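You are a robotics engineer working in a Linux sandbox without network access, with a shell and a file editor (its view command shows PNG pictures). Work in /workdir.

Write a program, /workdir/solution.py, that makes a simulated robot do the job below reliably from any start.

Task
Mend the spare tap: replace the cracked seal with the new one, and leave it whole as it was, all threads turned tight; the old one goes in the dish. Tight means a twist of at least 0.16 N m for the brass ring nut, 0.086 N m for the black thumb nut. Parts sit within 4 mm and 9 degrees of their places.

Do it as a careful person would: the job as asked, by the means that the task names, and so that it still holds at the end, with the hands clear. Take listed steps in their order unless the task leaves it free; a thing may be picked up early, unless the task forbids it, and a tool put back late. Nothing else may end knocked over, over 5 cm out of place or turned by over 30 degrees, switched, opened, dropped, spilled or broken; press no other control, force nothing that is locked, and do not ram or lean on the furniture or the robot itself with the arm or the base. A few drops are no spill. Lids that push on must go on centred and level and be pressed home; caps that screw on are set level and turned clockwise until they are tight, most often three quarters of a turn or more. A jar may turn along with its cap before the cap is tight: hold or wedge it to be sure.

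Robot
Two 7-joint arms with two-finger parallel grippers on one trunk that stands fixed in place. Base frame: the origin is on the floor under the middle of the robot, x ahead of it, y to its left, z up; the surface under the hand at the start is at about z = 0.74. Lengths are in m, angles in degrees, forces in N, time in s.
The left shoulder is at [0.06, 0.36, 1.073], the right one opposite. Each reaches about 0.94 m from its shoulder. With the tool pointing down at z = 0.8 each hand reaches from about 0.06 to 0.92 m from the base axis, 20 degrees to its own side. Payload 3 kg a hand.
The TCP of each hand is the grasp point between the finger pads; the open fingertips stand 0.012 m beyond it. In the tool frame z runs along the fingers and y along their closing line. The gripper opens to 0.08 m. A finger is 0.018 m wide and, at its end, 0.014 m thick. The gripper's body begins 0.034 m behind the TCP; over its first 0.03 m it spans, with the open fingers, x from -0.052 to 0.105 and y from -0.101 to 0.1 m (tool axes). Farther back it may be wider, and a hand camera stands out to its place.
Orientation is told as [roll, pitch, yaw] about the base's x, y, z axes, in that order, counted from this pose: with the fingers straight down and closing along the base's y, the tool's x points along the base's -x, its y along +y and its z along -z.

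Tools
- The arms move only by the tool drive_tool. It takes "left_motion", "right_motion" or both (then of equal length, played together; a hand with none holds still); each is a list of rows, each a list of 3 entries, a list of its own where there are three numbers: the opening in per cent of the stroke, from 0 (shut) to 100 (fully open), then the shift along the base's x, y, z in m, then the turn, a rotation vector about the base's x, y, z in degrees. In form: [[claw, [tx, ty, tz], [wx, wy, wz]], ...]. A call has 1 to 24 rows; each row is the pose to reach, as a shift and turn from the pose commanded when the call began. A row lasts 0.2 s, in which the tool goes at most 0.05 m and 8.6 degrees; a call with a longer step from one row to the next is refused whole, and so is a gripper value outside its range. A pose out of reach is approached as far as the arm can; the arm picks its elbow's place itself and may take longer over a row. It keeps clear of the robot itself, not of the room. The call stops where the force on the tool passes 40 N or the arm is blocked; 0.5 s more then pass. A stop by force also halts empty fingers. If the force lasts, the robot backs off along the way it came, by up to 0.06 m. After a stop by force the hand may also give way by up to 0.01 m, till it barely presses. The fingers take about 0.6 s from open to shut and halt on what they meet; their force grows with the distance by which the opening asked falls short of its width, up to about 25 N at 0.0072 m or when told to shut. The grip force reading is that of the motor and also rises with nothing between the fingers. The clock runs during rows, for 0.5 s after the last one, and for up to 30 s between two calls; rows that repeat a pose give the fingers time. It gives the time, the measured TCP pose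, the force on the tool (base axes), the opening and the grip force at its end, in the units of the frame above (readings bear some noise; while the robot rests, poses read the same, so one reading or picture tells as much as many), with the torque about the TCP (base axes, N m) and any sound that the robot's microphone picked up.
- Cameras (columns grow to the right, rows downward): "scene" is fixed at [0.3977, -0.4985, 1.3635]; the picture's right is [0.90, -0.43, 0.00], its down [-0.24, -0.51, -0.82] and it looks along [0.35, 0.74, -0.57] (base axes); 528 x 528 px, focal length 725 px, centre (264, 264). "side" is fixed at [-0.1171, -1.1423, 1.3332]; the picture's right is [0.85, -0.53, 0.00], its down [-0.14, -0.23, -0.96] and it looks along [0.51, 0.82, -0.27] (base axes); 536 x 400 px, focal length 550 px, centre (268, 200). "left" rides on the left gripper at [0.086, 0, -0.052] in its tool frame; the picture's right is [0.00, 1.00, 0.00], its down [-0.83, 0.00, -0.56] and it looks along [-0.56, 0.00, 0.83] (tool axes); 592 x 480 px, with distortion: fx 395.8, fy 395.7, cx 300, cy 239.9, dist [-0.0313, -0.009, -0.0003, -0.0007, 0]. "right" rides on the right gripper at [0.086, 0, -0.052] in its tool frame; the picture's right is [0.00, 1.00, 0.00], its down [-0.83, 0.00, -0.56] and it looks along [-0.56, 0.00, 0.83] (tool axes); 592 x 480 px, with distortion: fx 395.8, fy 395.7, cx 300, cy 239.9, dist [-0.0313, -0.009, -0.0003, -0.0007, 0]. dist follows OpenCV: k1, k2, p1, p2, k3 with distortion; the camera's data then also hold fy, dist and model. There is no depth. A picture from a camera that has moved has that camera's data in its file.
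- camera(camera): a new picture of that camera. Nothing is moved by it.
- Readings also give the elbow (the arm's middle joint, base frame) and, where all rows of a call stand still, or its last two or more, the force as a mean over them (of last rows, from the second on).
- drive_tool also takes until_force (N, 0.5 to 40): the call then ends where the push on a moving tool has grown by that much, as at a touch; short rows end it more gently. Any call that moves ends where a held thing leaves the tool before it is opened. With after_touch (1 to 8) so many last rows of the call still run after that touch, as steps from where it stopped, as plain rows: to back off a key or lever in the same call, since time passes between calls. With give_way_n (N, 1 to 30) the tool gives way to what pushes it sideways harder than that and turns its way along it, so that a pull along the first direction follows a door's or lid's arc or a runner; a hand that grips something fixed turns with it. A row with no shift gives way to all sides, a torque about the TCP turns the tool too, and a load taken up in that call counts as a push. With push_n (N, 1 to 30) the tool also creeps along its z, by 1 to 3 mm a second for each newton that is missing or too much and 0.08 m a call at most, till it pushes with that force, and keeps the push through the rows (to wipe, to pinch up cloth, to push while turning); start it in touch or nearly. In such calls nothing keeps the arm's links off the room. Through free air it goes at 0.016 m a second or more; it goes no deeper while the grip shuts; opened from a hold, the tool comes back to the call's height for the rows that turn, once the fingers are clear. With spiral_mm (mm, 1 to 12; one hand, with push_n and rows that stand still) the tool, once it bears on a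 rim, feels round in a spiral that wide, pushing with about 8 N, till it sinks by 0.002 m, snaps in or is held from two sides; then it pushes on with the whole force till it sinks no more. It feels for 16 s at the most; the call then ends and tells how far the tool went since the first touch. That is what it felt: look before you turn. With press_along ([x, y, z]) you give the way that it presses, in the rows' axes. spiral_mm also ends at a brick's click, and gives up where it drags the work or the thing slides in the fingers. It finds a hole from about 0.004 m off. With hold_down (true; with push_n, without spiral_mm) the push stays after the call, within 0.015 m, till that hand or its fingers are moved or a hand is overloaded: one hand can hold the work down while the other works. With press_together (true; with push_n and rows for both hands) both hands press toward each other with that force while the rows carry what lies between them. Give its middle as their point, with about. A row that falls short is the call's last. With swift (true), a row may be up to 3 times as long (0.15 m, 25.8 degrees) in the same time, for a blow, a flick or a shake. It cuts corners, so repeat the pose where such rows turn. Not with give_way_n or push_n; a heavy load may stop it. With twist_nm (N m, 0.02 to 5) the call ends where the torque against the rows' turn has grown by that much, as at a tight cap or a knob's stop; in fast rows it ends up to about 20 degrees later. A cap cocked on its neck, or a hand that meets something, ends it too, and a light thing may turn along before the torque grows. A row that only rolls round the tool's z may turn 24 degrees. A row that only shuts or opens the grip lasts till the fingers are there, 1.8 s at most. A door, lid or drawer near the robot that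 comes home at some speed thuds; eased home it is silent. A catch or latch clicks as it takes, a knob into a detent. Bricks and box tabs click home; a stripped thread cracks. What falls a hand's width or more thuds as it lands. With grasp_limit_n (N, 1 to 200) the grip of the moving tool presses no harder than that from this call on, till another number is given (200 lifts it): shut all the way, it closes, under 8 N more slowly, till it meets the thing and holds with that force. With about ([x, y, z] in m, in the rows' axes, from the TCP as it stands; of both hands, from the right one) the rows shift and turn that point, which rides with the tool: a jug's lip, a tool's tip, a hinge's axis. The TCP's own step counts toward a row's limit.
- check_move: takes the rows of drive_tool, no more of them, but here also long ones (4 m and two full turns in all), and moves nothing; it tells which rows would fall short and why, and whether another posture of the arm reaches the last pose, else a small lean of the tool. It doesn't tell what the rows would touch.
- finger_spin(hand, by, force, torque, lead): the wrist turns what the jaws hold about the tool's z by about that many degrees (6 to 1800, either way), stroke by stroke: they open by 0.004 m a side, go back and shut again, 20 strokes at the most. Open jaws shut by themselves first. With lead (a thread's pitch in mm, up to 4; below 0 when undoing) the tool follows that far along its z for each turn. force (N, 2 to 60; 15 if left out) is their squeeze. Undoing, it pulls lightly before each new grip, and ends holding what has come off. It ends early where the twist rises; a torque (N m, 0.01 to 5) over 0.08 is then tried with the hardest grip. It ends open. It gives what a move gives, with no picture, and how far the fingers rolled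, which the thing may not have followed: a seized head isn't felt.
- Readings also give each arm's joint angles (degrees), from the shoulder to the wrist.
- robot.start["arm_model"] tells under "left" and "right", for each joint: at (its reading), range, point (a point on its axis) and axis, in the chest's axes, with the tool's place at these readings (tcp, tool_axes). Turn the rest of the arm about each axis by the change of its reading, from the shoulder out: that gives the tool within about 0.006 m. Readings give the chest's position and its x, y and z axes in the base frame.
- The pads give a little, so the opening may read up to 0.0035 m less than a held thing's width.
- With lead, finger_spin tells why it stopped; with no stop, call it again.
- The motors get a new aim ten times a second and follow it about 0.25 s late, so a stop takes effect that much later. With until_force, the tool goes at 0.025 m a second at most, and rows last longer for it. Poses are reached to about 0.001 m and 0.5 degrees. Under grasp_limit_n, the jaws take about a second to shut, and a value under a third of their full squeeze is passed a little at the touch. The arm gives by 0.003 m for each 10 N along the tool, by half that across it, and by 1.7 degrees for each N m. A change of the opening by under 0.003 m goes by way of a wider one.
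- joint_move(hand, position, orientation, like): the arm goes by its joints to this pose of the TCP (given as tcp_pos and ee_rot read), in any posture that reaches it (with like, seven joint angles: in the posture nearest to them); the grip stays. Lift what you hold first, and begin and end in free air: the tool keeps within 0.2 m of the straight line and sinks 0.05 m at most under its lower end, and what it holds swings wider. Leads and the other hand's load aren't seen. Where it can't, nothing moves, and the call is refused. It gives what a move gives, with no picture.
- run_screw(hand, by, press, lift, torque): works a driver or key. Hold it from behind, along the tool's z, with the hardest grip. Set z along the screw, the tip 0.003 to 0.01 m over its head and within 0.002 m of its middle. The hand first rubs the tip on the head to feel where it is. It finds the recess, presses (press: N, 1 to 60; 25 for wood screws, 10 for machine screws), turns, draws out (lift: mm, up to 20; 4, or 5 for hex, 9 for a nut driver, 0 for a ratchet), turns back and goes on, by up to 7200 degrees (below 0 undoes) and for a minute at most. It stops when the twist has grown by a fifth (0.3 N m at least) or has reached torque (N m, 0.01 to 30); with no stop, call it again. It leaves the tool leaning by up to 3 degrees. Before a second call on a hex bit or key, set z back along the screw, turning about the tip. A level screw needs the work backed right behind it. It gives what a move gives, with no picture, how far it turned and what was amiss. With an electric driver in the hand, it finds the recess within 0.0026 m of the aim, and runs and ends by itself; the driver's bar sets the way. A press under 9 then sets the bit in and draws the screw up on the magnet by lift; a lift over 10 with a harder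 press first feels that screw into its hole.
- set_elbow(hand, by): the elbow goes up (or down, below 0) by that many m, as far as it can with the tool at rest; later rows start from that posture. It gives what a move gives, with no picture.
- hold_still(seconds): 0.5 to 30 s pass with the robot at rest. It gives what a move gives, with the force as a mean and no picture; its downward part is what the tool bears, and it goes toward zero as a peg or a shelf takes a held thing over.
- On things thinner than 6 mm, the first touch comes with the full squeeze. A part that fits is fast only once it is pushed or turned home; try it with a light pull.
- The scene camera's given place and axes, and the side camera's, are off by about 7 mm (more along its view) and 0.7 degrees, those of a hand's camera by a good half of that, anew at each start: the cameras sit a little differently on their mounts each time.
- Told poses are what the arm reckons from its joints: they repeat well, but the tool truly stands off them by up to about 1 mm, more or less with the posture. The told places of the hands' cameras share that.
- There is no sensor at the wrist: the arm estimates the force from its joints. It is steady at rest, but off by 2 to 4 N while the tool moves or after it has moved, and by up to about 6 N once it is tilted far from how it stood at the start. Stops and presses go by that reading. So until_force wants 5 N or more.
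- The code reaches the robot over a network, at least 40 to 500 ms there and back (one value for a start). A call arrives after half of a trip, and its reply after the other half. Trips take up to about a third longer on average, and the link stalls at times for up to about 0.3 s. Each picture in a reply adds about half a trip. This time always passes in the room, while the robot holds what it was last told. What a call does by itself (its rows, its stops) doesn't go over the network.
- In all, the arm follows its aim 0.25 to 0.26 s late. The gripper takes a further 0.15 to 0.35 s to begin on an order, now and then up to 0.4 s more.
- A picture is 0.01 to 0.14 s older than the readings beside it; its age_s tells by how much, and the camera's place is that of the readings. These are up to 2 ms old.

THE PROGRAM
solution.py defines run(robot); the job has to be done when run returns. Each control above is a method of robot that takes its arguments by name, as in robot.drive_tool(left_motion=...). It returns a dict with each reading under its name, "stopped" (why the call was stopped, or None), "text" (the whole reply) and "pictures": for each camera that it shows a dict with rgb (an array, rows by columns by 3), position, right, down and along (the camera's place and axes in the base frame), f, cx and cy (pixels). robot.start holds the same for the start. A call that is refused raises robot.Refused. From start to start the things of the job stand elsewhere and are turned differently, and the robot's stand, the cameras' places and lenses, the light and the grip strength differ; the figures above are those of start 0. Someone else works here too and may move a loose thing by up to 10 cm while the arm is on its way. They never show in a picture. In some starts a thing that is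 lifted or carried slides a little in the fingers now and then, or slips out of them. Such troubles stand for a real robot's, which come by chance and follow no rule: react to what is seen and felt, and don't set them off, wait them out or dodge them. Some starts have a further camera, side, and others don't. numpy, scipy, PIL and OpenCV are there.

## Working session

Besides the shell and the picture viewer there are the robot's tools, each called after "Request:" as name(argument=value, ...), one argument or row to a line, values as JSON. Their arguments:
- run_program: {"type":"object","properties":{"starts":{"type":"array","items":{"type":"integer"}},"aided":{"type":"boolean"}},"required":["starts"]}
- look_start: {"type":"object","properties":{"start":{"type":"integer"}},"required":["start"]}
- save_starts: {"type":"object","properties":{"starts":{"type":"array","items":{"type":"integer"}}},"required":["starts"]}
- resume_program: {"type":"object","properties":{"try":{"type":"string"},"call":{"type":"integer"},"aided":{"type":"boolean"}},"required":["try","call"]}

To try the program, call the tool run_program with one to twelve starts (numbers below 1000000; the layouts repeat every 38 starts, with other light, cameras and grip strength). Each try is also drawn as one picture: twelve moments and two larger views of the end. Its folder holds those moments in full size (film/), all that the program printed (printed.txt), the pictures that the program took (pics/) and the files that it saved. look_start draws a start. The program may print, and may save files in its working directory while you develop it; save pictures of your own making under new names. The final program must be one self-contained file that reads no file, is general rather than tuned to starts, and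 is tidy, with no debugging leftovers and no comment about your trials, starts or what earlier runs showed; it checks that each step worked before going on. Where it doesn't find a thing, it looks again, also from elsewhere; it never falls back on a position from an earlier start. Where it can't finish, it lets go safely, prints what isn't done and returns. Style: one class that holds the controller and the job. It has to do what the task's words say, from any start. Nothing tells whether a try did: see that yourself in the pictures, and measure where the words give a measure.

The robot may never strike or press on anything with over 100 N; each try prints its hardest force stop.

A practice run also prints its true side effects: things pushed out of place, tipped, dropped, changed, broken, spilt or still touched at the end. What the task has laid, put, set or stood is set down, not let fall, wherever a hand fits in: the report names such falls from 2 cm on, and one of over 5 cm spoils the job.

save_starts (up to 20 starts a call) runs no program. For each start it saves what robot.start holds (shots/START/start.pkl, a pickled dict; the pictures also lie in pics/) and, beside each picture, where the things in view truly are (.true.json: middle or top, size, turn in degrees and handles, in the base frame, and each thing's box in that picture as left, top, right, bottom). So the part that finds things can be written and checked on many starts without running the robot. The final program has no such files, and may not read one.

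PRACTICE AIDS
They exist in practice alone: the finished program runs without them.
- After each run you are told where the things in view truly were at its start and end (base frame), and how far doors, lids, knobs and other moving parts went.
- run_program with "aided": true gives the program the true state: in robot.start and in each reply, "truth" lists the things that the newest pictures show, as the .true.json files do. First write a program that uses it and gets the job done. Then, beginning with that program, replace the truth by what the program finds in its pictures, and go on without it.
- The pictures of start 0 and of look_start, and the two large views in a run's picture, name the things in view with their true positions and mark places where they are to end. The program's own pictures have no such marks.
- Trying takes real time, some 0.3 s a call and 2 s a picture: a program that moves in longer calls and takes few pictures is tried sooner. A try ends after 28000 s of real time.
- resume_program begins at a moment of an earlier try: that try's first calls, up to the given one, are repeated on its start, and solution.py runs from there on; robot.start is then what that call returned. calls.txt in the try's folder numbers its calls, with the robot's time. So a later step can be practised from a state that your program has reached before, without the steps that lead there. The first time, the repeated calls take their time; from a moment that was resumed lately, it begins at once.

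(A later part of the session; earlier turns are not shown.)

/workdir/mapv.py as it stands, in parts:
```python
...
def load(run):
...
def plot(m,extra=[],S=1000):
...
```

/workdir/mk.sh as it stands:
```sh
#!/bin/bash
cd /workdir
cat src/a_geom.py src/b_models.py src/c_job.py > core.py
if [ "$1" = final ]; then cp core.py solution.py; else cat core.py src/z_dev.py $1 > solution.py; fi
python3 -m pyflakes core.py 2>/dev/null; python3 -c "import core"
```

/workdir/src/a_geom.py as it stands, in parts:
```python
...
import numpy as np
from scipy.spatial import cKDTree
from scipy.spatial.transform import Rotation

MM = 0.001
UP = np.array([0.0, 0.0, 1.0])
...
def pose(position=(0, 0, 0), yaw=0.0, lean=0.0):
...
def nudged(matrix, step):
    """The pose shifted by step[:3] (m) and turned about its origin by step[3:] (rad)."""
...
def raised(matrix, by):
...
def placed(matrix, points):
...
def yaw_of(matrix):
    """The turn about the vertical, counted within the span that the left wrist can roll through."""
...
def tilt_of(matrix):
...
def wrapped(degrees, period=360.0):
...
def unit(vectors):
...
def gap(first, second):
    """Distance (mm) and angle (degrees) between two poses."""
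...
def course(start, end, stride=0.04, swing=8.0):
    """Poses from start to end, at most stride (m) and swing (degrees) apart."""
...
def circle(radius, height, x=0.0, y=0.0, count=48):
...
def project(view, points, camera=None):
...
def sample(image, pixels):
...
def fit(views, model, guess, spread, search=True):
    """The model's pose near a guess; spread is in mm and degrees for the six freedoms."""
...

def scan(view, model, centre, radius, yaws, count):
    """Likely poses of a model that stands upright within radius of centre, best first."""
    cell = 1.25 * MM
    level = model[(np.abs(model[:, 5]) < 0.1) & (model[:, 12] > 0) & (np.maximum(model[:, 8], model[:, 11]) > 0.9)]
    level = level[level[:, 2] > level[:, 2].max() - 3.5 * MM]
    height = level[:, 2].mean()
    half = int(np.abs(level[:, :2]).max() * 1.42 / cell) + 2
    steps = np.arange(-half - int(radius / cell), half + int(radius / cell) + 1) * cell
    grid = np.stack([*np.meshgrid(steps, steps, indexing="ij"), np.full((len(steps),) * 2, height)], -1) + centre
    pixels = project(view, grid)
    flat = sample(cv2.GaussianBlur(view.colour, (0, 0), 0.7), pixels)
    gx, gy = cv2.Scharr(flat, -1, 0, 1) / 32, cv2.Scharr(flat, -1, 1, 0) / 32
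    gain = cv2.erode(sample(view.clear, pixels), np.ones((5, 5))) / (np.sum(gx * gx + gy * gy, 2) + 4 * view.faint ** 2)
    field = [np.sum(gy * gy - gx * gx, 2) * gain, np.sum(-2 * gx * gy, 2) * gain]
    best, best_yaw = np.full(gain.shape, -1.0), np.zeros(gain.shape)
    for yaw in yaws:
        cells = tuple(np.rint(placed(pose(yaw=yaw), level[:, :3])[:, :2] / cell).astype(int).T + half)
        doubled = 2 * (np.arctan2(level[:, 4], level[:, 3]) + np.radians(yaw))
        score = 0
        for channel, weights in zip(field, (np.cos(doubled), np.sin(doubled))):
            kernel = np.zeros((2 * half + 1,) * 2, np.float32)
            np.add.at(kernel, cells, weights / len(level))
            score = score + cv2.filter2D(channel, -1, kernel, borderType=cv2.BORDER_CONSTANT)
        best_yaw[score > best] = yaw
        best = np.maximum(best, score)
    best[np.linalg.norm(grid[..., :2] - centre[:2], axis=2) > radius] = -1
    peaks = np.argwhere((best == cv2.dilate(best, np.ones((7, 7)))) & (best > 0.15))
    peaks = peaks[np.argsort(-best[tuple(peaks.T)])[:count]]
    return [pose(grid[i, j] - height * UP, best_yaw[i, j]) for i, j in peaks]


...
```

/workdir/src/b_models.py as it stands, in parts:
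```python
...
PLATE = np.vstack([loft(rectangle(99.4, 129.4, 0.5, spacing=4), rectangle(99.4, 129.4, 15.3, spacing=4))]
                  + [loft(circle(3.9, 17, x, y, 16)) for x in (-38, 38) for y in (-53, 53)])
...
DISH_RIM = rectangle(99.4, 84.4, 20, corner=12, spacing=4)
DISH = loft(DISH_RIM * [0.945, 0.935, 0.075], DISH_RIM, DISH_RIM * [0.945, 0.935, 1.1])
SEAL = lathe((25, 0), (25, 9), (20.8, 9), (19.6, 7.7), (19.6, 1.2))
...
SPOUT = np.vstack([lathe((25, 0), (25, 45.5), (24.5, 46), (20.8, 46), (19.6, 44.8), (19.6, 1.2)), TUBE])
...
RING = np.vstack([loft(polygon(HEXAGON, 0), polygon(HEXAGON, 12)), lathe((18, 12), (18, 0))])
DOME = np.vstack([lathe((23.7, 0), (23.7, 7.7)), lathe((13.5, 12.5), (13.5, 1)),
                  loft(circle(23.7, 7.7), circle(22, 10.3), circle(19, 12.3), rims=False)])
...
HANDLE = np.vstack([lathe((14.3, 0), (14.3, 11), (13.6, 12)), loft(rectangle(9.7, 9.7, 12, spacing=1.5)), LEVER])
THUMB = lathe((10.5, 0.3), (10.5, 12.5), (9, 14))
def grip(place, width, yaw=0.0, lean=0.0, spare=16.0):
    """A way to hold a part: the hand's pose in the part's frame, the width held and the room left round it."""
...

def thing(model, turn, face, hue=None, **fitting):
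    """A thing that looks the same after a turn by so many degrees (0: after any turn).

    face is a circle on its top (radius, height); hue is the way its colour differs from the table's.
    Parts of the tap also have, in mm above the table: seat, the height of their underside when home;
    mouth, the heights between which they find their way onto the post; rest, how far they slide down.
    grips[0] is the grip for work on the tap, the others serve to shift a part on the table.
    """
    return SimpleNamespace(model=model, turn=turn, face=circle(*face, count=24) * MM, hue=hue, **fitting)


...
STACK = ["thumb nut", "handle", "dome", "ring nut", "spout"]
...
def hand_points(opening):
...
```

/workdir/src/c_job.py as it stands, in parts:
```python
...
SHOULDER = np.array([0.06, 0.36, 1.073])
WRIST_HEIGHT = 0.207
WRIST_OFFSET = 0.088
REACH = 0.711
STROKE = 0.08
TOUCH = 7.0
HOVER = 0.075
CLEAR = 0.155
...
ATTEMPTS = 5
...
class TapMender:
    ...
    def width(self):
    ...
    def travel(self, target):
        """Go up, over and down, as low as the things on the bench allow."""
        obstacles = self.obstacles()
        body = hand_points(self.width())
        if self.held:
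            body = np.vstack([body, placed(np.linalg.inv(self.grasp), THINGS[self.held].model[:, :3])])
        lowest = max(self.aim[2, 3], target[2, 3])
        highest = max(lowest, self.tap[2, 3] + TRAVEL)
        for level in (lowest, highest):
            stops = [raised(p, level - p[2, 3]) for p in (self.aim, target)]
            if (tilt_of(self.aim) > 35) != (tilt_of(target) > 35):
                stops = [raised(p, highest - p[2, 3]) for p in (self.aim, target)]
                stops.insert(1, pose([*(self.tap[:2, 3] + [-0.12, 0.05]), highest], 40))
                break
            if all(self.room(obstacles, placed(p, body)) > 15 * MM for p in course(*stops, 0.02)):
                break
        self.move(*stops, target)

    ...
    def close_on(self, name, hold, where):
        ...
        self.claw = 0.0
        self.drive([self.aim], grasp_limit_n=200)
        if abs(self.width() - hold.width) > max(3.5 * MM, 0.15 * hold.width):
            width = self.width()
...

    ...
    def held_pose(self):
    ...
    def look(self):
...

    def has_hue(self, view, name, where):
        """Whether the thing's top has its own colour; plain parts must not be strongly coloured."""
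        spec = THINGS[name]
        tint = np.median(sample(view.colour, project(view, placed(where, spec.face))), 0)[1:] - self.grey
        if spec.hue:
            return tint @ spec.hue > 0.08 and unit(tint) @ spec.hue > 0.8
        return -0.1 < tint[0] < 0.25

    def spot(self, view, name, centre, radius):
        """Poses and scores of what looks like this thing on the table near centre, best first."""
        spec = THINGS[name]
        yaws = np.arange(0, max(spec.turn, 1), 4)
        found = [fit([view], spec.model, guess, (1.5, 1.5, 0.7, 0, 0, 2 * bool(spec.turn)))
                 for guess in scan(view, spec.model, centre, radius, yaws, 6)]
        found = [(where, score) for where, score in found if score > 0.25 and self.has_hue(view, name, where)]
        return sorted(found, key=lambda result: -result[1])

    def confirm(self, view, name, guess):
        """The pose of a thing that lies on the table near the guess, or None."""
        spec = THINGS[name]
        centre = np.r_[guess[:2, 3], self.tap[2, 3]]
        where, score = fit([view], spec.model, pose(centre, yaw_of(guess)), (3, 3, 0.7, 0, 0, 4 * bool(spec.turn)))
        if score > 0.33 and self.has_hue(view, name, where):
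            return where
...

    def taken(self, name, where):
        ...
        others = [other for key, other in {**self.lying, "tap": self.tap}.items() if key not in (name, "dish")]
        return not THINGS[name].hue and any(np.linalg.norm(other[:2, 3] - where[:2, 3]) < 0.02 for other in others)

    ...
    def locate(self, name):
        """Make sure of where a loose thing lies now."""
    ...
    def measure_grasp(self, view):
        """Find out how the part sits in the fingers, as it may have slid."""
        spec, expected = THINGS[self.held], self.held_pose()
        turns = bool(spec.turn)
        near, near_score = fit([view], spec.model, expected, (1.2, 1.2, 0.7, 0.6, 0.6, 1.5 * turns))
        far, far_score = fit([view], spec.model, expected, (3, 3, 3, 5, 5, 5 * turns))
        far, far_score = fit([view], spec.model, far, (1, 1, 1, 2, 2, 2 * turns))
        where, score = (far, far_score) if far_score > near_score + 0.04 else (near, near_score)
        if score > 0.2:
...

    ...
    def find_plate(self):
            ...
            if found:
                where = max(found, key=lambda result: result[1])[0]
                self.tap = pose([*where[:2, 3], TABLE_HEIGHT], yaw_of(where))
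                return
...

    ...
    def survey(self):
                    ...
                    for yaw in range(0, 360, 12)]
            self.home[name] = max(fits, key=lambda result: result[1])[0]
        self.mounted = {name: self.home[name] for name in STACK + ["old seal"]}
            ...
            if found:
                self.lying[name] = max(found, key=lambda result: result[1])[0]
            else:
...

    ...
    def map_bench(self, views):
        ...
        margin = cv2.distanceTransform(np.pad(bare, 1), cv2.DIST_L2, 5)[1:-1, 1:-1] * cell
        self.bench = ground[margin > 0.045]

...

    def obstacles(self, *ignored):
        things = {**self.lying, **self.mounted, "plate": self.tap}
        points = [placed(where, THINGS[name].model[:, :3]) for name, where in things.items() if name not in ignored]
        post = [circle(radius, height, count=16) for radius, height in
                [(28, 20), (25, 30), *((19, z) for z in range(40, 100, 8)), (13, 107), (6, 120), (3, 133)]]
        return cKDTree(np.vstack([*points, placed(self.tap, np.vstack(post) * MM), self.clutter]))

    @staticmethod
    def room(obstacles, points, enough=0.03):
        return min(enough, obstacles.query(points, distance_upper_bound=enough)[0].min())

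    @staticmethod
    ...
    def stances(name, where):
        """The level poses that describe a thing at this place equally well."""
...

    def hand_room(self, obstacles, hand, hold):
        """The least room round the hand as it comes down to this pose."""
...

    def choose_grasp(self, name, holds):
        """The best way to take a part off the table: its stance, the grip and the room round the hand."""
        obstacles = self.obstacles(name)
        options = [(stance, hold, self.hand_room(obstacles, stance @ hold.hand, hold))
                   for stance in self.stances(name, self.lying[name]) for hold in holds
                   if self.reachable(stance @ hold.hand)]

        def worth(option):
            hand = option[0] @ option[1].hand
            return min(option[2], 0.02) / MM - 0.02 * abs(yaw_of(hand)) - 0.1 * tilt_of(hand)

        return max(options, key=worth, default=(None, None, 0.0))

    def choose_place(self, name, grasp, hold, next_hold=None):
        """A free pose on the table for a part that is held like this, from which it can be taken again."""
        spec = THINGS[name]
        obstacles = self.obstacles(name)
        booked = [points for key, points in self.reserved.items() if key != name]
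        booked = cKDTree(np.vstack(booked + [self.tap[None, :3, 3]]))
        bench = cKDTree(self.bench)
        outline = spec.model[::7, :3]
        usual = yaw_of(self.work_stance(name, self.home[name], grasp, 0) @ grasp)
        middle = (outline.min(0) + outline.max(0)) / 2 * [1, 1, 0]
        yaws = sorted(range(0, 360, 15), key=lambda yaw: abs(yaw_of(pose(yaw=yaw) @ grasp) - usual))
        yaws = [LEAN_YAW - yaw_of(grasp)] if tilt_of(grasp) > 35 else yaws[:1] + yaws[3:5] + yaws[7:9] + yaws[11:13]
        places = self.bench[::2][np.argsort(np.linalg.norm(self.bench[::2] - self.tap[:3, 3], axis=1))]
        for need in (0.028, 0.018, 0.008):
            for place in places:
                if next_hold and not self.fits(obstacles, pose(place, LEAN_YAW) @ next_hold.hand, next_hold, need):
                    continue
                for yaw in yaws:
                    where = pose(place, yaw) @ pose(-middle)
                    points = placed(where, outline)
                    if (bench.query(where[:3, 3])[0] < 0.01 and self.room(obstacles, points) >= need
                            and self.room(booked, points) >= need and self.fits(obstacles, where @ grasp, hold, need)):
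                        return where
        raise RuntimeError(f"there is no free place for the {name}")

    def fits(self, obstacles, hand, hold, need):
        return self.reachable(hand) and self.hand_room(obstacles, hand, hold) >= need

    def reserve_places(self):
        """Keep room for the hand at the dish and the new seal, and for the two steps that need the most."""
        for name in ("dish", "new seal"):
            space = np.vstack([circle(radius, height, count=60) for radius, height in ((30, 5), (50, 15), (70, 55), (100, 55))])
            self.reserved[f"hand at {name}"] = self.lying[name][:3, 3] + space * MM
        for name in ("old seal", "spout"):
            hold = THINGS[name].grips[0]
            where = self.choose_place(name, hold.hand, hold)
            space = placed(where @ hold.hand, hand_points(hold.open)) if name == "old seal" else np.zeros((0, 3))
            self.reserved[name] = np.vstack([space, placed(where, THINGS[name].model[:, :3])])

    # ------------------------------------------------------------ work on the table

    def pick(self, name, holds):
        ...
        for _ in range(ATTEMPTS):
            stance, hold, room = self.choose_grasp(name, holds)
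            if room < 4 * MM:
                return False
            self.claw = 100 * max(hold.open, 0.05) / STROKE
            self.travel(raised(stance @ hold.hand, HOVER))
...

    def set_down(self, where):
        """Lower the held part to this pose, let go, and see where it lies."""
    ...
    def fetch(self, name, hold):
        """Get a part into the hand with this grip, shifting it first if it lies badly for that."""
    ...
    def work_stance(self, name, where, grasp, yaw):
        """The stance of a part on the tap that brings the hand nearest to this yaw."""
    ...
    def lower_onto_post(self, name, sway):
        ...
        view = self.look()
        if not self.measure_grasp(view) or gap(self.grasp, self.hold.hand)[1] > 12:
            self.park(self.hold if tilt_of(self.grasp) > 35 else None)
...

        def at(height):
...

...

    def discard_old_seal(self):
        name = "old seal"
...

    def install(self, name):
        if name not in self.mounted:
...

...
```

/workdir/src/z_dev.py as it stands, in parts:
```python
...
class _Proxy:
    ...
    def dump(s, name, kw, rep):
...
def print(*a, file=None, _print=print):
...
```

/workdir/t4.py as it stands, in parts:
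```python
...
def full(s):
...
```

```bash
cd /workdir && python3 - <<'E'
def sub(path, pairs):
    s=open(path).read()
    for a,b in pairs:
        assert s.count(a)==1,(s.count(a),a)
        s=s.replace(a,b)
    open(path,'w').write(s)
open('sub.py','w').write('''def sub(path, pairs):
    s=open(path).read()
    for a,b in pairs:
        assert s.count(a)==1,(s.count(a),a)
        s=s.replace(a,b)
    open(path,'w').write(s)
def between(path,a,b,new):
    s=open(path).read(); assert s.count(a)==1,(s.count(a),a); i=s.index(a); j=s.index(b,i+1); open(path,'w').write(s[:i]+new+s[j:])
''')
from sub import *
between('src/b_models.py','def thing(','STACK = ','''def thing(model, turn, **details):
    """A thing that looks the same after a turn by so many degrees (0: after any turn).

    Parts of the tap have, in mm above the table: seat, the height of their underside when home;
    mouth, the heights between which they find their way onto the post; rest, how far they slide down.
    grips[0] is the grip for work on the tap, the others serve to shift a part on the table.
    """
    return SimpleNamespace(model=model, turn=turn, **details)


# A seal sits too deep on the post for an upright hand, so the hand leans beside the post.
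LEAN_YAW = 120.0
SEAL_GRIPS = [grip((5, 0, 16), 48.7, lean=50), grip((0, 0, 14), 48.7),
              grip((0, 0, 16.5), 48.7, lean=22), grip((0, 0, 16.5), 48.7, lean=-18)]
RIM_GRIP = grip((0, 21.5, 14), 7.0, spare=9)
THINGS = {
    "plate": thing(PLATE, 180),
    "dish": thing(DISH, 180),
    "old seal": thing(SEAL, 0, seat=31, mouth=(88, 82.5), rest=31, grips=SEAL_GRIPS),
    "new seal": thing(SEAL, 0, seat=31, mouth=(88, 82.5), rest=31, grips=SEAL_GRIPS),
    "spout": thing(SPOUT, 360, seat=40, mouth=(88, 82), rest=40,
                   grips=[grip((55, 0, 32), 16.8, spare=22), grip((55, 0, 32), 16.8, yaw=180, spare=22)]),
    "ring nut": thing(RING, 60, seat=86, mouth=(100, 94.5), rest=95, grips=[grip((0, 0, 14), 44.5, spare=22)],
                      pitch=1.5, twist=0.3),
    "dome": thing(DOME, 0, seat=98, mouth=(108, 102), rest=98, grips=[grip((0, 0, 14), 46.2)]),
    "handle": thing(HANDLE, 360, seat=112, mouth=(124.5, 118), rest=112.5,
                    grips=[grip((0, 0, 14), 27.2, yaw=180), grip((0, 0, 14), 27.2)]),
    "thumb nut": thing(THUMB, 0, seat=124, mouth=(135, 129.5), rest=130, grips=[grip((0, 0, 14.5), 20.0)],
                       pitch=1.0, twist=0.16),
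}
# The coloured things: the way in which their colour differs from the table's, and points that show it.
HUES = {"plate": ((1, 0), circle(42, 16)), "dish": ((0.8, 0.6), DISH_RIM * [0.9, 0.9, 0.5]),
        "new seal": ((-1, 0), np.vstack([circle(22.8, 9), circle(22.8, 5)]))}
''')
J='src/c_job.py'
between(J,'    def has_hue(','    def spot(','''    def has_hue(self, view, name, where):
        """Whether a coloured thing shows its own colour here; any other must not show the new seal's."""
        if name not in HUES:
            return not self.has_hue(view, "new seal", where)
        hue, points = HUES[name]
        tints = sample(view.colour, project(view, placed(where, points * MM)))[:, 1:] - self.grey
        return np.mean((tints @ hue > 0.08) & (unit(tints) @ hue > 0.8)) > 0.35

    @staticmethod
    def match(view, name, guess, spread):
        """A thing's best fit near a guess, and its score; a hexagon is tried at several turns."""
        spec = THINGS[name]
        spread = (*spread[:5], spread[5] * bool(spec.turn))
        yaws = (0, 15, -15, 30) if spec.turn == 60 else (0,)
        return best([fit([view], spec.model, guess @ pose(yaw=yaw), spread) for yaw in yaws])

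''')
sub('src/a_geom.py',[('''def scan(view''','''def best(fits):
    return max(fits, key=lambda result: result[1])


def scan(view'''),
('''    best, best_yaw = np.full(gain.shape, -1.0), np.zeros(gain.shape)''','''    scores, turns = np.full(gain.shape, -1.0), np.zeros(gain.shape)'''),
('''        best_yaw[score > best] = yaw
        best = np.maximum(best, score)
    best[np.linalg.norm(grid[..., :2] - centre[:2], axis=2) > radius] = -1
    peaks = np.argwhere((best == cv2.dilate(best, np.ones((7, 7)))) & (best > 0.15))
    peaks = peaks[np.argsort(-best[tuple(peaks.T)])[:count]]
    return [pose(grid[i, j] - height * UP, best_yaw[i, j]) for i, j in peaks]''','''        turns[score > scores] = yaw
        scores = np.maximum(scores, score)
    scores[np.linalg.norm(grid[..., :2] - centre[:2], axis=2) > radius] = -1
    peaks = np.argwhere((scores == cv2.dilate(scores, np.ones((7, 7)))) & (scores > 0.15))
    peaks = peaks[np.argsort(-scores[tuple(peaks.T)])[:count]]
    return [pose(grid[i, j] - height * UP, turns[i, j]) for i, j in peaks]''')])
sub(J,[('''        spec = THINGS[name]
        centre = np.r_[guess[:2, 3], self.tap[2, 3]]
        where, score = fit([view], spec.model, pose(centre, yaw_of(guess)), (3, 3, 0.7, 0, 0, 4 * bool(spec.turn)))
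''','''        centre = np.r_[guess[:2, 3], self.tap[2, 3]]
        where, score = self.match(view, name, pose(centre, yaw_of(guess)), (3, 3, 0.7, 0, 0, 4))
'''),
('return not THINGS[name].hue and any','return name not in HUES and any'),
('''        spec, expected = THINGS[self.held], self.held_pose()
        turns = bool(spec.turn)
        near, near_score = fit([view], spec.model, expected, (1.2, 1.2, 0.7, 0.6, 0.6, 1.5 * turns))
        far, far_score = fit([view], spec.model, expected, (3, 3, 3, 5, 5, 5 * turns))
        far, far_score = fit([view], spec.model, far, (1, 1, 1, 2, 2, 2 * turns))
''','''        near, near_score = self.match(view, self.held, self.held_pose(), (1.2, 1.2, 0.7, 0.6, 0.6, 1.5))
        far, _ = self.match(view, self.held, self.held_pose(), (3, 3, 3, 5, 5, 5))
        far, far_score = self.match(view, self.held, far, (1, 1, 1, 2, 2, 2))
'''),
('''        spec = THINGS[name]
        last = self.mounted.get(name, self.home[name])
        yaws = np.arange(0, 60, 15) if spec.turn == 60 else [0]
        fits = [fit([view], spec.model, last @ pose(yaw=yaw), (0.7, 0.7, 2, 2, 2, 5 * bool(spec.turn))) for yaw in yaws]
        where, score = max(fits, key=lambda result: result[1])
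''','''        where, score = self.match(view, name, self.mounted.get(name, self.home[name]), (0.7, 0.7, 2, 2, 2, 5))
'''),
('where = max(found, key=lambda result: result[1])[0]\n                self.tap','where, _ = best(found)\n                self.tap'),
('self.home[name] = max(fits, key=lambda result: result[1])[0]','self.home[name], _ = best(fits)'),
('self.lying[name] = max(found, key=lambda result: result[1])[0]','self.lying[name], _ = best(found)'),
('if abs(self.width() - hold.width) > max(3.5 * MM, 0.15 * hold.width):','if not 0.9 * hold.width - 2 * MM < self.width() < 1.13 * hold.width + 2 * MM:'),
('''        self.bench = ground[margin > 0.045]''','''        self.bench = ground[(margin > 0.045) & (ground[..., 1] < self.tap[1, 3] + 0.33)]'''),
('''    @staticmethod
    def reachable(hand):
        shoulder = placed(np.linalg.inv(hand), SHOULDER)
''','''    def reachable(self, hand):
        """Whether the arm gets there, with its wrist still over the surveyed part of the bench."""
        shoulder = placed(np.linalg.inv(hand), SHOULDER)
        if placed(hand, WRIST_HEIGHT * UP)[1] > self.tap[1, 3] + LEEWAY:
            return False
'''),
('REACH = 0.711\n','REACH = 0.711\nLEEWAY = 0.42\nAMPLE = 0.022\n'),
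('gap(self.grasp, self.hold.hand)[1] > 12','tilt_of(self.grasp @ np.linalg.inv(self.hold.hand)) > 12'),
])
between(J,'    def choose_place(','    # ------------------------------------------------------------ work on the table','''    def choose_place(self, name, grasp, hold, next_hold=None):
        """A roomy pose near the tap for a part that is held like this, from which it can be taken again."""
        obstacles = self.obstacles(name)
        owner = "seal" if name.endswith("seal") else name
        booked = cKDTree(np.vstack([self.tap[:3, 3], *(space for key, space in self.reserved.items() if key != owner)]))
        bench = cKDTree(self.bench)
        outline = THINGS[name].model[::7, :3]
        middle = (outline.min(0) + outline.max(0)) / 2 * [1, 1, 0]
        usual = yaw_of(self.work_stance(name, self.home[name], grasp, 0) @ grasp)
        yaws = sorted(range(0, 360, 20), key=lambda yaw: abs(yaw_of(pose(yaw=yaw) @ grasp) - usual))[:11]
        if tilt_of(grasp) > 35:
            yaws = [LEAN_YAW - yaw_of(grasp)]
        costs = 0.02 * np.linalg.norm(self.bench - self.tap[:3, 3], axis=1)
        choice, worth = None, 0.0
        for cost, place in zip(np.sort(costs), self.bench[np.argsort(costs)]):
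            for rank, yaw in enumerate(yaws):
                need = worth + cost + 0.2 * MM * rank
                if need >= AMPLE:
                    break
                where = pose(place, yaw) @ pose(-middle)
                hands = [(where @ grasp, hold)]
                if next_hold:
                    hands.append((pose(place, LEAN_YAW) @ next_hold.hand, next_hold))
                room = min(self.room(tree, placed(where, outline)) for tree in (obstacles, booked))
                if room > need and bench.query(where[:3, 3])[0] < 0.01 and all(self.reachable(p) for p, _ in hands):
                    room = min(room, *(self.hand_room(obstacles, *hand) for hand in hands))
                    if room > need:
                        choice, worth = where, worth + room - need + 0.1 * MM
        if choice is None:
            raise RuntimeError(f"there is no free place for the {name}")
        return choice

    def reserve_places(self):
        """Keep room for the hand at the dish and the new seal, and for the two steps that need the most."""
        space = np.vstack([circle(radius, height, count=60) for radius, height in ((30, 5), (70, 55), (100, 55))]) * MM
        self.reserved["hand"] = np.vstack([self.lying[name][:3, 3] + space for name in ("dish", "new seal")])
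        hold = SEAL_GRIPS[0]
        where = self.choose_place("old seal", hold.hand, hold)
        self.reserved["seal"] = np.vstack([placed(where @ hold.hand, hand_points(hold.open)), placed(where, SEAL[:, :3])])
        hold = THINGS["spout"].grips[0]
        self.reserved["spout"] = placed(self.choose_place("spout", hold.hand, hold), SPOUT[:, :3])

''')
sub(J,[('''    def room(obstacles, points, enough=0.03):
        return min(enough, obstacles.query(points, distance_upper_bound=enough)[0].min())''','''    def room(obstacles, points):
        return min(AMPLE, obstacles.query(points, distance_upper_bound=AMPLE)[0].min())'''),
('return min(option[2], 0.02) / MM','return option[2] / MM')])
E
./mk.sh; cat > t8.py <<'E'
from mapv import *
import json,glob
def truth(s):
    T={}
    for f in glob.glob(f'/workdir/shots/{s}/pics/*.true.json'):
        d=json.load(open(f)); d=d['things'] if isinstance(d,dict) else d
        for t in d: T[t['name']]=t
    return T
def layout(s):
    m=load('025_start0'); T=truth(s); tap=np.r_[T['black thumb nut']['centre'][:2],0.74]; d=tap-m.tap[:3,3]; d[2]=0
    m.bench=m.bench[m.bench[:,1]<m.tap[1,3]+.33]+d
    wall=np.stack(np.meshgrid([0.09,0.1],np.arange(-.36,.3,.01),np.arange(0,.17,.02)),-1).reshape(-1,3)+tap
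    m.clutter=np.vstack([m.clutter+d,wall]); m.bench=m.bench[m.bench[:,0]<tap[0]+0.045]; m.tap=pose(tap)
    for D in (m.home,m.mounted):
        for k in D: D[k]=nudged(D[k],[*d,0,0,0])
    dish=T.get('dish') or T.get('dish inside')
    if dish is None or 'new seal' not in T: return None
    m.lying={'dish':pose([*dish['centre'][:2],.74],dish['yaw']),'new seal':pose([*T['new seal']['centre'][:2],.74])}
    return m
def sim(m):
    t=time.time(); m.reserve_places(); R={}; snap=None
    for n in STACK+['old seal']:
        h=THINGS[n].grips[0]; m.mounted.pop(n)
        w=m.choose_place(n,h.hand,h); R[n[:3]]=(m.room(m.obstacles(n),placed(w,THINGS[n].model[:,:3])),m.hand_room(m.obstacles(n),w@h.hand,h)); m.lying[n]=w
    snap=plot(m,[m.reserved['seal']])[100:460,120:800]
    R['rim']=(m.choose_grasp('old seal',[RIM_GRIP])[2],); m.lying.pop('old seal'); ob=m.obstacles(); d=m.lying['dish']
    R['dish']=(max([m.hand_room(ob,p,RIM_GRIP) for y in range(0,360,10) for p in [pose(d[:3,3]+4*MM*UP,y)@pose((0,-8*MM,0))@RIM_GRIP.hand] if m.reachable(p)],default=0),)
    r=m.choose_grasp('new seal',SEAL_GRIPS[:1])[2]; st,h,r2=m.choose_grasp('new seal',SEAL_GRIPS); R['new']=(r,r2)
    if r<4*MM and h is not None:
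        w=m.choose_place('new seal',h.hand,h,SEAL_GRIPS[0]); m.lying['new seal']=w; R['lean']=(m.choose_grasp('new seal',SEAL_GRIPS[:1])[2],)
    return ' '.join(k+':'+'/'.join(str(round(x*1e3)) for x in v) for k,v in R.items())+f' {time.time()-t:.0f}s',snap
if __name__=='__main__':
    ims=[]
    for s in eval(sys.argv[1]):
        m=layout(s)
        if m is None: print(s,'no truth'); continue
        tap=m.tap[:2,3]; pre=f"{s} {tap} seal{np.round((m.lying['new seal'][:2,3]-tap)*1e3)} dish{np.round((m.lying['dish'][:2,3]-tap)*1e3)}"
        try: r,im=sim(m); ims.append(im); print(pre,r,flush=True)
        except RuntimeError as e: print(pre,e,flush=True)
    pickle.dump(ims,open(sys.argv[2],'wb'))
E
(python3 t8.py "range(0,38,2)" a.pkl > a.txt &  python3 t8.py "range(1,38,2)" b.pkl > b.txt; wait); cat a.txt b.txt | sort -n
```

```text
Still running in the background as job /tmp/bash_jobs.1000/8fe36cb7ed0d (pid 4724).Traceback (most recent call last):
  File "/workdir/t8.py", line 35, in <module>
    m=layout(s)
  File "/workdir/t8.py", line 18, in layout
    m.lying={'dish':pose([*dish['centre'][:2],.74],dish['yaw']),'new seal':pose([*T['new seal']['centre'][:2],.74])}
                           ~~~~^^^^^^^^^^
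KeyError: 'centre'
```

```bash
cd /workdir; cat a.txt b.txt | sort -n; ps aux | grep t8.py | head; cat /tmp/bash_jobs.1000/8fe36cb7ed0d/rc
```

```text
0 [0.795 0.115] seal[ -14. -135.] dish[-19. 141.] thu:22/22 han:22/22 dom:22/22 rin:22/22 spo:21/22 old:22/22 rim:22 dish:3 new:1/13 lean:21 138s
1 [0.795 0.115] seal[-110.  -76.] dish[-90. 146.] thu:22/22 han:22/22 dom:22/22 rin:22/22 spo:11/10 old:22/22 rim:22 dish:3 new:1/1 lean:22 135s
2 [0.795 0.115] seal[-102.  -91.] dish[-90. 107.] thu:22/22 han:22/22 dom:22/22 rin:22/22 spo:22/22 old:22/21 rim:22 dish:3 new:1/22 lean:21 125s
3 [0.795 0.115] seal[ -79. -152.] dish[-54. 160.] thu:22/22 han:22/22 dom:22/22 rin:22/22 spo:21/20 old:22/22 rim:22 dish:3 new:7/22 100s
4 [0.795 0.165] seal[-118.  160.] dish[  1. 143.] thu:22/22 han:22/21 dom:22/22 rin:22/22 spo:22/22 old:22/22 rim:22 dish:3 new:2/22 lean:22 123s
6 [0.795 0.115] seal[-123.    9.] dish[-103.  139.] thu:22/22 han:22/22 dom:22/22 rin:22/18 spo:22/22 old:22/22 rim:22 dish:3 new:1/22 lean:22 102s
8 [0.795 0.115] seal[-93. -97.] dish[-57. 161.] thu:22/22 han:22/22 dom:22/22 rin:22/22 spo:9/17 old:22/22 rim:22 dish:3 new:2/4 lean:21 148s
10 [0.795 0.115] seal[-125.  -26.] dish[-65. 149.] thu:22/22 han:22/22 dom:22/22 rin:22/22 spo:22/19 old:22/22 rim:22 dish:3 new:1/22 lean:22 133s
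agent     4769  0.0  0.0   4320  2640 ?        S    14:21   0:00 grep t8.py
0
```

```bash
cd /workdir && python3 - <<'E'
from sub import *
J='src/c_job.py'
open('src/b_models.py','a').write('''

# ---------------------------------------------------------------- room on the bench

CELL = 3 * MM
MAP_CORNER = np.array([0.0, -0.6])
MAP_SIZE = 500


def cells(points):
    indices = np.clip(((points[..., :2] - MAP_CORNER) / CELL).astype(int), 0, MAP_SIZE - 1)
    return indices[..., 0], indices[..., 1]


def relief(points):
    """Height maps of the points, grown by one to seven cells."""
    heights = np.full((MAP_SIZE, MAP_SIZE), -9, np.float32)
    np.maximum.at(heights, cells(points), points[:, 2])
    discs = [cv2.getStructuringElement(cv2.MORPH_ELLIPSE, (2 * k + 1,) * 2) for k in range(1, 8)]
    return np.dstack([cv2.dilate(heights, disc) + (k + 1) * CELL for k, disc in enumerate(discs)])


def room(maps, points):
    """How far a body of points keeps clear of a relief; takes many bodies at once."""
    return (points[..., 2:].astype(np.float32) > maps[cells(points)]).all(-2).sum(-1) * CELL
''')
sub('src/a_geom.py',[('from scipy.spatial import cKDTree\n','from scipy.spatial import cKDTree\n')])
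between(J,'    def obstacles(','    def reachable(','''    def obstacles(self, *ignored):
        things = {**self.lying, **self.mounted, "plate": self.tap}
        points = [placed(where, THINGS[name].model[:, :3]) for name, where in things.items() if name not in ignored]
        post = [circle(radius, height) for radius, height in ((28, 30), (19, 98), (13, 108), (6, 122), (3, 134))]
        return relief(np.vstack([*points, placed(self.tap, np.vstack(post) * MM), self.clutter]))

''')
between(J,'    def hand_room(','    def choose_grasp(','')
between(J,'    def choose_grasp(','    def reserve_places(','''    def choose_grasp(self, name, holds):
        """The best way to take a part off the table, as its stance and a grip; None if the hand fits nowhere."""
        obstacles = self.obstacles(name)
        options = []
        for hold in holds:
            body = hand_points(hold.open)
            for stance in self.stances(name, self.lying[name]):
                hand = stance @ hold.hand
                spare = room(obstacles, placed(hand, body))
                if spare and self.reachable(hand):
                    options.append(((stance, hold), spare / MM - 0.02 * abs(yaw_of(hand)) - 0.1 * tilt_of(hand)))
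        return best(options)[0] if options else None

    def choose_place(self, name, grasp, hold, next_hold=None):
        """A roomy pose near the tap for a part that is held like this, from which it can be taken again."""
        obstacles = self.obstacles(name)
        owner = "seal" if name.endswith("seal") else name
        flip = np.array([1, 1, -1])
        booked = [space for key, space in self.reserved.items() if key != owner]
        booked = relief(np.vstack([self.tap[:3, 3], *booked]) * flip)
        outline = THINGS[name].model[::3, :3]
        usual = yaw_of(self.work_stance(name, self.home[name], grasp, 0) @ grasp)
        yaws = sorted(range(0, 360, 20), key=lambda yaw: abs(yaw_of(pose(yaw=yaw) @ grasp) - usual))[:11]
        if tilt_of(grasp) > 35:
            yaws = [LEAN_YAW - yaw_of(grasp)]
        bench, options = cKDTree(self.bench), []
        for rank, yaw in enumerate(yaws):
            part = placed(pose(yaw=yaw), outline)
            hands = [(pose(yaw=yaw) @ grasp, hold)]
            if next_hold:
                hands.append((pose(yaw=LEAN_YAW) @ next_hold.hand, next_hold))
            places = self.bench[bench.query(self.bench + part.mean(0) * [1, 1, 0])[0] < 0.01]
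            spare = np.minimum(room(obstacles, part + places[:, None]), room(booked, (part + places[:, None]) * flip))
            for hand, used in hands:
                places, spare = places[spare > CELL], spare[spare > CELL]
                spare = np.minimum(spare, room(obstacles, placed(hand, hand_points(used.open)) + places[:, None]))
            worth = spare - 0.02 * np.linalg.norm(places - self.tap[:3, 3], axis=1) - 0.2 * MM * rank
            options += [(worth[k], places[k], yaw, hands) for k in np.flatnonzero(spare > CELL)]
        for _, place, yaw, hands in sorted(options, key=lambda option: -option[0]):
            if all(self.reachable(pose(place) @ hand) for hand, _ in hands):
                return pose(place, yaw)
        raise RuntimeError(f"there is no free place for the {name}")

''')
sub(J,[('if all(self.room(obstacles, placed(p, body)) > 15 * MM for p in course(*stops, 0.02)):','if all(room(obstacles, placed(p, body)) > 14 * MM for p in course(*stops, 0.01)):'),
('AMPLE = 0.022\n',''),
('''            stance, hold, room = self.choose_grasp(name, holds)
            if room < 4 * MM:
                return False
''','''            choice = self.choose_grasp(name, holds)
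            if choice is None:
                return False
            stance, hold = choice
'''),
('''        space = np.vstack([circle(radius, height, count=60) for radius, height in ((30, 5), (70, 55), (100, 55))]) * MM
''','''        space = np.vstack([circle(radius, 5 if radius < 45 else 55, count=90) for radius in range(30, 101, 10)]) * MM
''')])
between(J,'    def discard_old_seal(','    def install(','''    def place_in_dish(self):
        """The pose for the pinched seal in the dish, with the fingers along its length if there is room."""
        dish, obstacles = self.lying["dish"], self.obstacles("dish")
        options = []
        for yaw in range(0, 360, 10):
            across = abs(np.cos(np.radians(yaw)))
            where = pose(dish[:3, 3] + 4 * MM * UP, yaw_of(dish) + yaw) @ pose((0, -(2 + 8 * across ** 2) * MM, 0))
            spare = room(obstacles, placed(where @ self.grasp, hand_points(RIM_GRIP.open)))
            if spare and self.reachable(where @ self.grasp):
                options.append((where, min(spare, 12 * MM) - 8 * MM * across))
        if not options:
            raise RuntimeError("the hand does not get into the dish")
        return best(options)[0]

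    def discard_old_seal(self):
        name = "old seal"
        self.fetch(name, RIM_GRIP)
        for _ in range(ATTEMPTS):
            dish = self.locate("dish") if "dish" not in self.lying else self.lying["dish"]
            where = self.place_in_dish()
            self.travel(raised(where @ self.grasp, HOVER + 0.02))
            seen = self.confirm(self.look(), "dish", dish)
            if seen is None:
                self.locate("dish")
                continue
            self.lying["dish"] = seen
            if np.linalg.norm(seen[:2, 3] - dish[:2, 3]) < 6 * MM and abs(wrapped(yaw_of(seen) - yaw_of(dish), 180)) < 6:
                break
        else:
            raise RuntimeError("the dish does not stay where it was seen")
        where = nudged(where, [*(seen - dish)[:2, 3], 0, 0, 0, 0])
        self.set_down(where)
        view = self.look()
        dish = self.confirm(view, "dish", seen)
        seal, score = self.match(view, name, where, (3, 3, 1, 1, 1, 0))
        if dish is None or score < 0.25 or np.linalg.norm(seal[:2, 3] - dish[:2, 3]) > 0.02:
            raise RuntimeError("the old seal does not show in the dish")

''')
sub('t8.py',[("dish=T.get('dish') or T.get('dish inside')","dish=T.get('dish') or T.get('dish inside')\n    if dish is not None and 'centre' not in dish: dish={**dish,'centre':dish.get('top') or dish.get('position'),'yaw':dish.get('yaw',-90)}")])
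between('t8.py','def sim(m)',"if __name__",'''def gr(m,n,hs):
    c=m.choose_grasp(n,hs)
    return (0,None) if c is None else (room(m.obstacles(n),placed(c[0]@c[1].hand,hand_points(c[1].open))),c[1])
def sim(m):
    t=time.time(); m.reserve_places(); R={}; snap=None
    for n in STACK+['old seal']:
        h=THINGS[n].grips[0]; m.mounted.pop(n)
        w=m.choose_place(n,h.hand,h); R[n[:3]]=(room(m.obstacles(n),placed(w,THINGS[n].model[:,:3])),room(m.obstacles(n),placed(w@h.hand,hand_points(h.open)))); m.lying[n]=w
    snap=plot(m,[m.reserved['seal']])[100:460,120:800]
    R['rim']=(gr(m,'old seal',[RIM_GRIP])[0],); m.lying.pop('old seal'); m.grasp=RIM_GRIP.hand
    w=m.place_in_dish(); R['dish']=(room(m.obstacles('dish'),placed(w@m.grasp,hand_points(RIM_GRIP.open))),gap(w,raised(m.lying['dish'],.004))[0]*MM)
    r,_=gr(m,'new seal',SEAL_GRIPS[:1]); r2,h=gr(m,'new seal',SEAL_GRIPS); R['new']=(r,r2,tilt_of(h.hand)*MM if h else -1)
    if not r and h is not None:
        w=m.choose_place('new seal',h.hand,h,SEAL_GRIPS[0]); m.lying['new seal']=w; R['lean']=(gr(m,'new seal',SEAL_GRIPS[:1])[0],)
    return ' '.join(k+':'+'/'.join(str(round(x*1e3)) for x in v) for k,v in R.items())+f' {time.time()-t:.0f}s',snap
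''')
E
./mk.sh; timeout 100 python3 t8.py "[0,1,5]" a.pkl
```

```text
0 [0.795 0.115] seal[ -14. -135.] dish[-19. 141.] thu:21/21 han:21/21 dom:21/21 rin:15/21 spo:21/21 old:21/15 rim:21 dish:21/2 new:0/9/18 lean:15 16s
1 [0.795 0.115] seal[-110.  -76.] dish[-90. 146.] thu:21/21 han:21/21 dom:21/21 rin:21/21 spo:21/21 old:21/21 rim:15 dish:21/2 new:0/21/0 lean:18 16s
5 [0.795 0.115] seal[-139.  -55.] dish[-45. 168.] thu:21/21 han:21/21 dom:21/21 rin:21/21 spo:18/9 old:21/15 rim:21 dish:21/2 new:0/21/0 lean:15 17s
```

```bash
cd /workdir && export OMP_NUM_THREADS=1 OPENBLAS_NUM_THREADS=1; (timeout 500 python3 t8.py "range(0,38,2)" a.pkl > a.txt 2>&1 &  timeout 500 python3 t8.py "range(1,38,2)" b.pkl > b.txt 2>&1; wait); cat a.txt b.txt | sort -n | sed 's/:21\/21/:ok/g; s/  */ /g; s/\. / /g; s/\.\]/]/g'
```

```text
0 [0.795 0.115] seal[ -14 -135] dish[-19 141] thu:ok han:ok dom:ok rin:15/21 spo:ok old:21/15 rim:21 dish:21/2 new:0/9/18 lean:15 15s
1 [0.795 0.115] seal[-110 -76] dish[-90 146] thu:ok han:ok dom:ok rin:ok spo:ok old:ok rim:15 dish:21/2 new:0/21/0 lean:18 14s
2 [0.795 0.115] seal[-102 -91] dish[-90 107] thu:ok han:ok dom:ok rin:18/21 spo:ok old:21/18 rim:21 dish:21/2 new:0/21/0 lean:15 17s
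3 [0.795 0.115] seal[ -79 -152] dish[-54 160] thu:ok han:ok dom:ok rin:15/15 spo:ok old:18/18 rim:21 dish:21/2 new:0/21/0 lean:18 16s
4 [0.795 0.165] seal[-118 160] dish[ 1 143] thu:ok han:ok dom:ok rin:ok spo:ok old:18/21 rim:21 dish:21/2 new:0/21/0 lean:18 16s
5 [0.795 0.115] seal[-139 -55] dish[-45 168] thu:ok han:ok dom:ok rin:ok spo:18/9 old:21/15 rim:21 dish:21/2 new:0/21/0 lean:15 16s
6 [0.795 0.115] seal[-123 9] dish[-103 139] thu:ok han:ok dom:ok rin:21/15 spo:ok old:ok rim:21 dish:21/2 new:0/18/0 lean:21 18s
7 [0.795 0.115] seal[ -45 -124] dish[-47 172] thu:ok han:ok dom:15/15 rin:ok spo:ok old:18/15 rim:21 dish:21/2 new:0/21/0 lean:15 16s
8 [0.795 0.115] seal[-93 -97] dish[-57 161] thu:ok han:ok dom:15/18 rin:ok spo:3/6 old:18/15 rim:21 dish:15/5 new:0/21/0 lean:15 17s
9 [0.795 0.115] seal[-155 -159] dish[-39 147] thu:ok han:ok dom:ok rin:15/9 spo:6/6 old:ok rim:21 dish:21/2 new:0/15/0 lean:21 15s
10 [0.795 0.115] seal[-125 -26] dish[-65 149] thu:ok han:ok dom:18/18 rin:15/12 spo:21/15 old:ok rim:21 dish:21/2 new:0/21/0 lean:21 16s
11 [0.795 0.115] seal[-154 -109] dish[-131 13] thu:ok han:ok dom:ok rin:ok spo:18/21 old:ok rim:21 dish:12/3 new:0/21/0 lean:15 16s
12 [0.795 0.215] seal[-147 -23] dish[-107 153] thu:ok han:ok dom:18/18 rin:12/18 spo:15/18 old:ok rim:21 dish:21/2 new:0/18/0 lean:21 15s
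13 [0.795 0.115] seal[ -80 -169] dish[-91 150] thu:ok han:ok dom:ok rin:18/21 spo:12/12 old:ok rim:21 dish:21/2 new:0/21/18 lean:21 16s
14 [0.795 0.115] seal[-107 -86] dish[-35 189] thu:ok han:ok dom:15/15 rin:ok spo:12/21 old:21/15 rim:0 dish:21/2 new:0/21/18 lean:18 15s
15 [0.795 0.215] seal[ -91 -147] dish[-86 156] thu:ok han:ok dom:ok rin:ok spo:3/6 old:21/18 rim:21 dish:18/2 new:3/21/0 14s
16 [0.795 0.115] seal[-153 40] dish[-84 177] thu:ok han:ok dom:21/18 rin:21/15 spo:ok old:ok rim:21 dish:21/2 new:0/21/22 lean:21 17s
17 [0.795 0.165] seal[-96 -63] dish[-116 113] thu:ok han:ok dom:21/15 rin:21/15 spo:ok old:ok rim:21 dish:21/2 new:0/21/18 lean:21 14s
18 [0.795 0.165] seal[-132 -157] dish[ 3 197] thu:ok han:ok dom:ok rin:ok spo:12/18 old:18/18 rim:12 dish:21/2 new:0/21/0 lean:15 18s
19 [0.795 0.115] seal[-124 -47] dish[-92 160] thu:ok han:ok dom:ok rin:21/18 spo:18/15 old:ok rim:0 dish:18/2 new:0/21/0 lean:18 18s
20 [0.795 0.165] seal[-134 55] dish[ 2 198] thu:ok han:ok dom:ok rin:ok spo:18/21 old:18/18 rim:21 dish:21/2 new:0/21/0 lean:18 17s
21 [0.795 0.165] seal[-138 -174] dish[-15 145] thu:ok han:ok dom:21/18 rin:ok spo:21/15 old:ok rim:21 dish:21/2 new:0/18/0 lean:15 17s
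22 [0.795 0.115] seal[ -70 -149] dish[-10 167] thu:ok han:ok dom:ok rin:ok spo:12/9 old:18/15 rim:21 dish:21/2 new:6/21/0 13s
23 [0.795 0.115] seal[-189 -117] dish[ -3 158] thu:ok han:ok dom:ok rin:ok spo:15/15 old:ok rim:21 dish:21/2 new:0/9/18 lean:21 15s
24 [0.795 0.115] seal[ -51 -198] dish[-151 54] thu:ok han:ok dom:ok rin:ok spo:18/21 old:ok rim:21 dish:21/2 new:12/12/18 15s
25 [0.795 0.115] seal[ -36 -165] dish[-109 145] thu:ok han:ok dom:ok rin:21/12 spo:21/15 old:ok rim:15 dish:21/2 new:0/15/18 lean:21 16s
26 [0.795 0.115] seal[-147 -100] dish[-129 38] thu:ok han:ok dom:ok rin:ok spo:ok old:ok rim:21 dish:21/4 new:0/21/0 lean:15 14s
27 [0.795 0.115] seal[-127 -76] dish[-50 153] thu:ok han:ok dom:ok rin:15/15 spo:15/15 old:ok rim:21 dish:15/2 new:0/21/0 lean:21 16s
28 [0.795 0.115] seal[-96 -42] dish[-129 95] thu:ok han:21/18 dom:18/21 rin:21/12 spo:21/15 old:ok rim:0 dish:21/2 new:0/18/18 lean:18 17s
29 [0.795 0.115] seal[-120 34] dish[-58 164] thu:ok han:ok dom:ok rin:21/12 spo:ok old:21/18 rim:21 dish:21/2 new:0/18/0 lean:15 17s
30 [0.795 0.165] seal[-172 -9] dish[-113 137] thu:ok han:ok dom:ok rin:21/15 spo:18/21 old:ok rim:21 dish:21/2 new:0/21/0 lean:18 14s
31 [0.795 0.115] seal[-119 44] dish[-145 -107] thu:ok han:ok dom:ok rin:ok spo:ok old:ok rim:21 dish:21/2 new:0/21/0 lean:12 14s
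32 [0.795 0.115] seal[-165 -108] dish[-95 162] thu:ok han:ok dom:18/21 rin:ok spo:6/21 old:ok rim:21 dish:15/2 new:0/15/0 lean:21 14s
33 [0.795 0.115] seal[-134 -51] dish[-113 78] thu:ok han:ok dom:ok rin:21/15 spo:ok old:ok rim:0 dish:21/2 new:0/21/0 lean:15 13s
34 [0.795 0.115] seal[ -61 -161] dish[ 1 157] thu:ok han:ok dom:ok rin:12/21 spo:ok old:21/18 rim:21 dish:21/2 new:0/21/0 lean:18 16s
35 [0.795 0.115] seal[-148 -181] dish[-80 188] thu:ok han:ok dom:ok rin:ok spo:18/21 old:ok rim:21 dish:21/2 new:0/12/0 lean:21 16s
36 [0.845 0.215] seal[-169 -69] dish[-131 69] thu:ok han:ok dom:21/15 rin:21/12 spo:18/15 old:ok rim:21 dish:21/2 new:0/18/0 lean:21 15s
37 [0.795 0.115] seal[-113 -148] dish[-117 144] thu:ok han:ok dom:ok rin:12/9 spo:6/6 old:ok rim:21 dish:12/4 new:0/21/0 lean:21 16s
```

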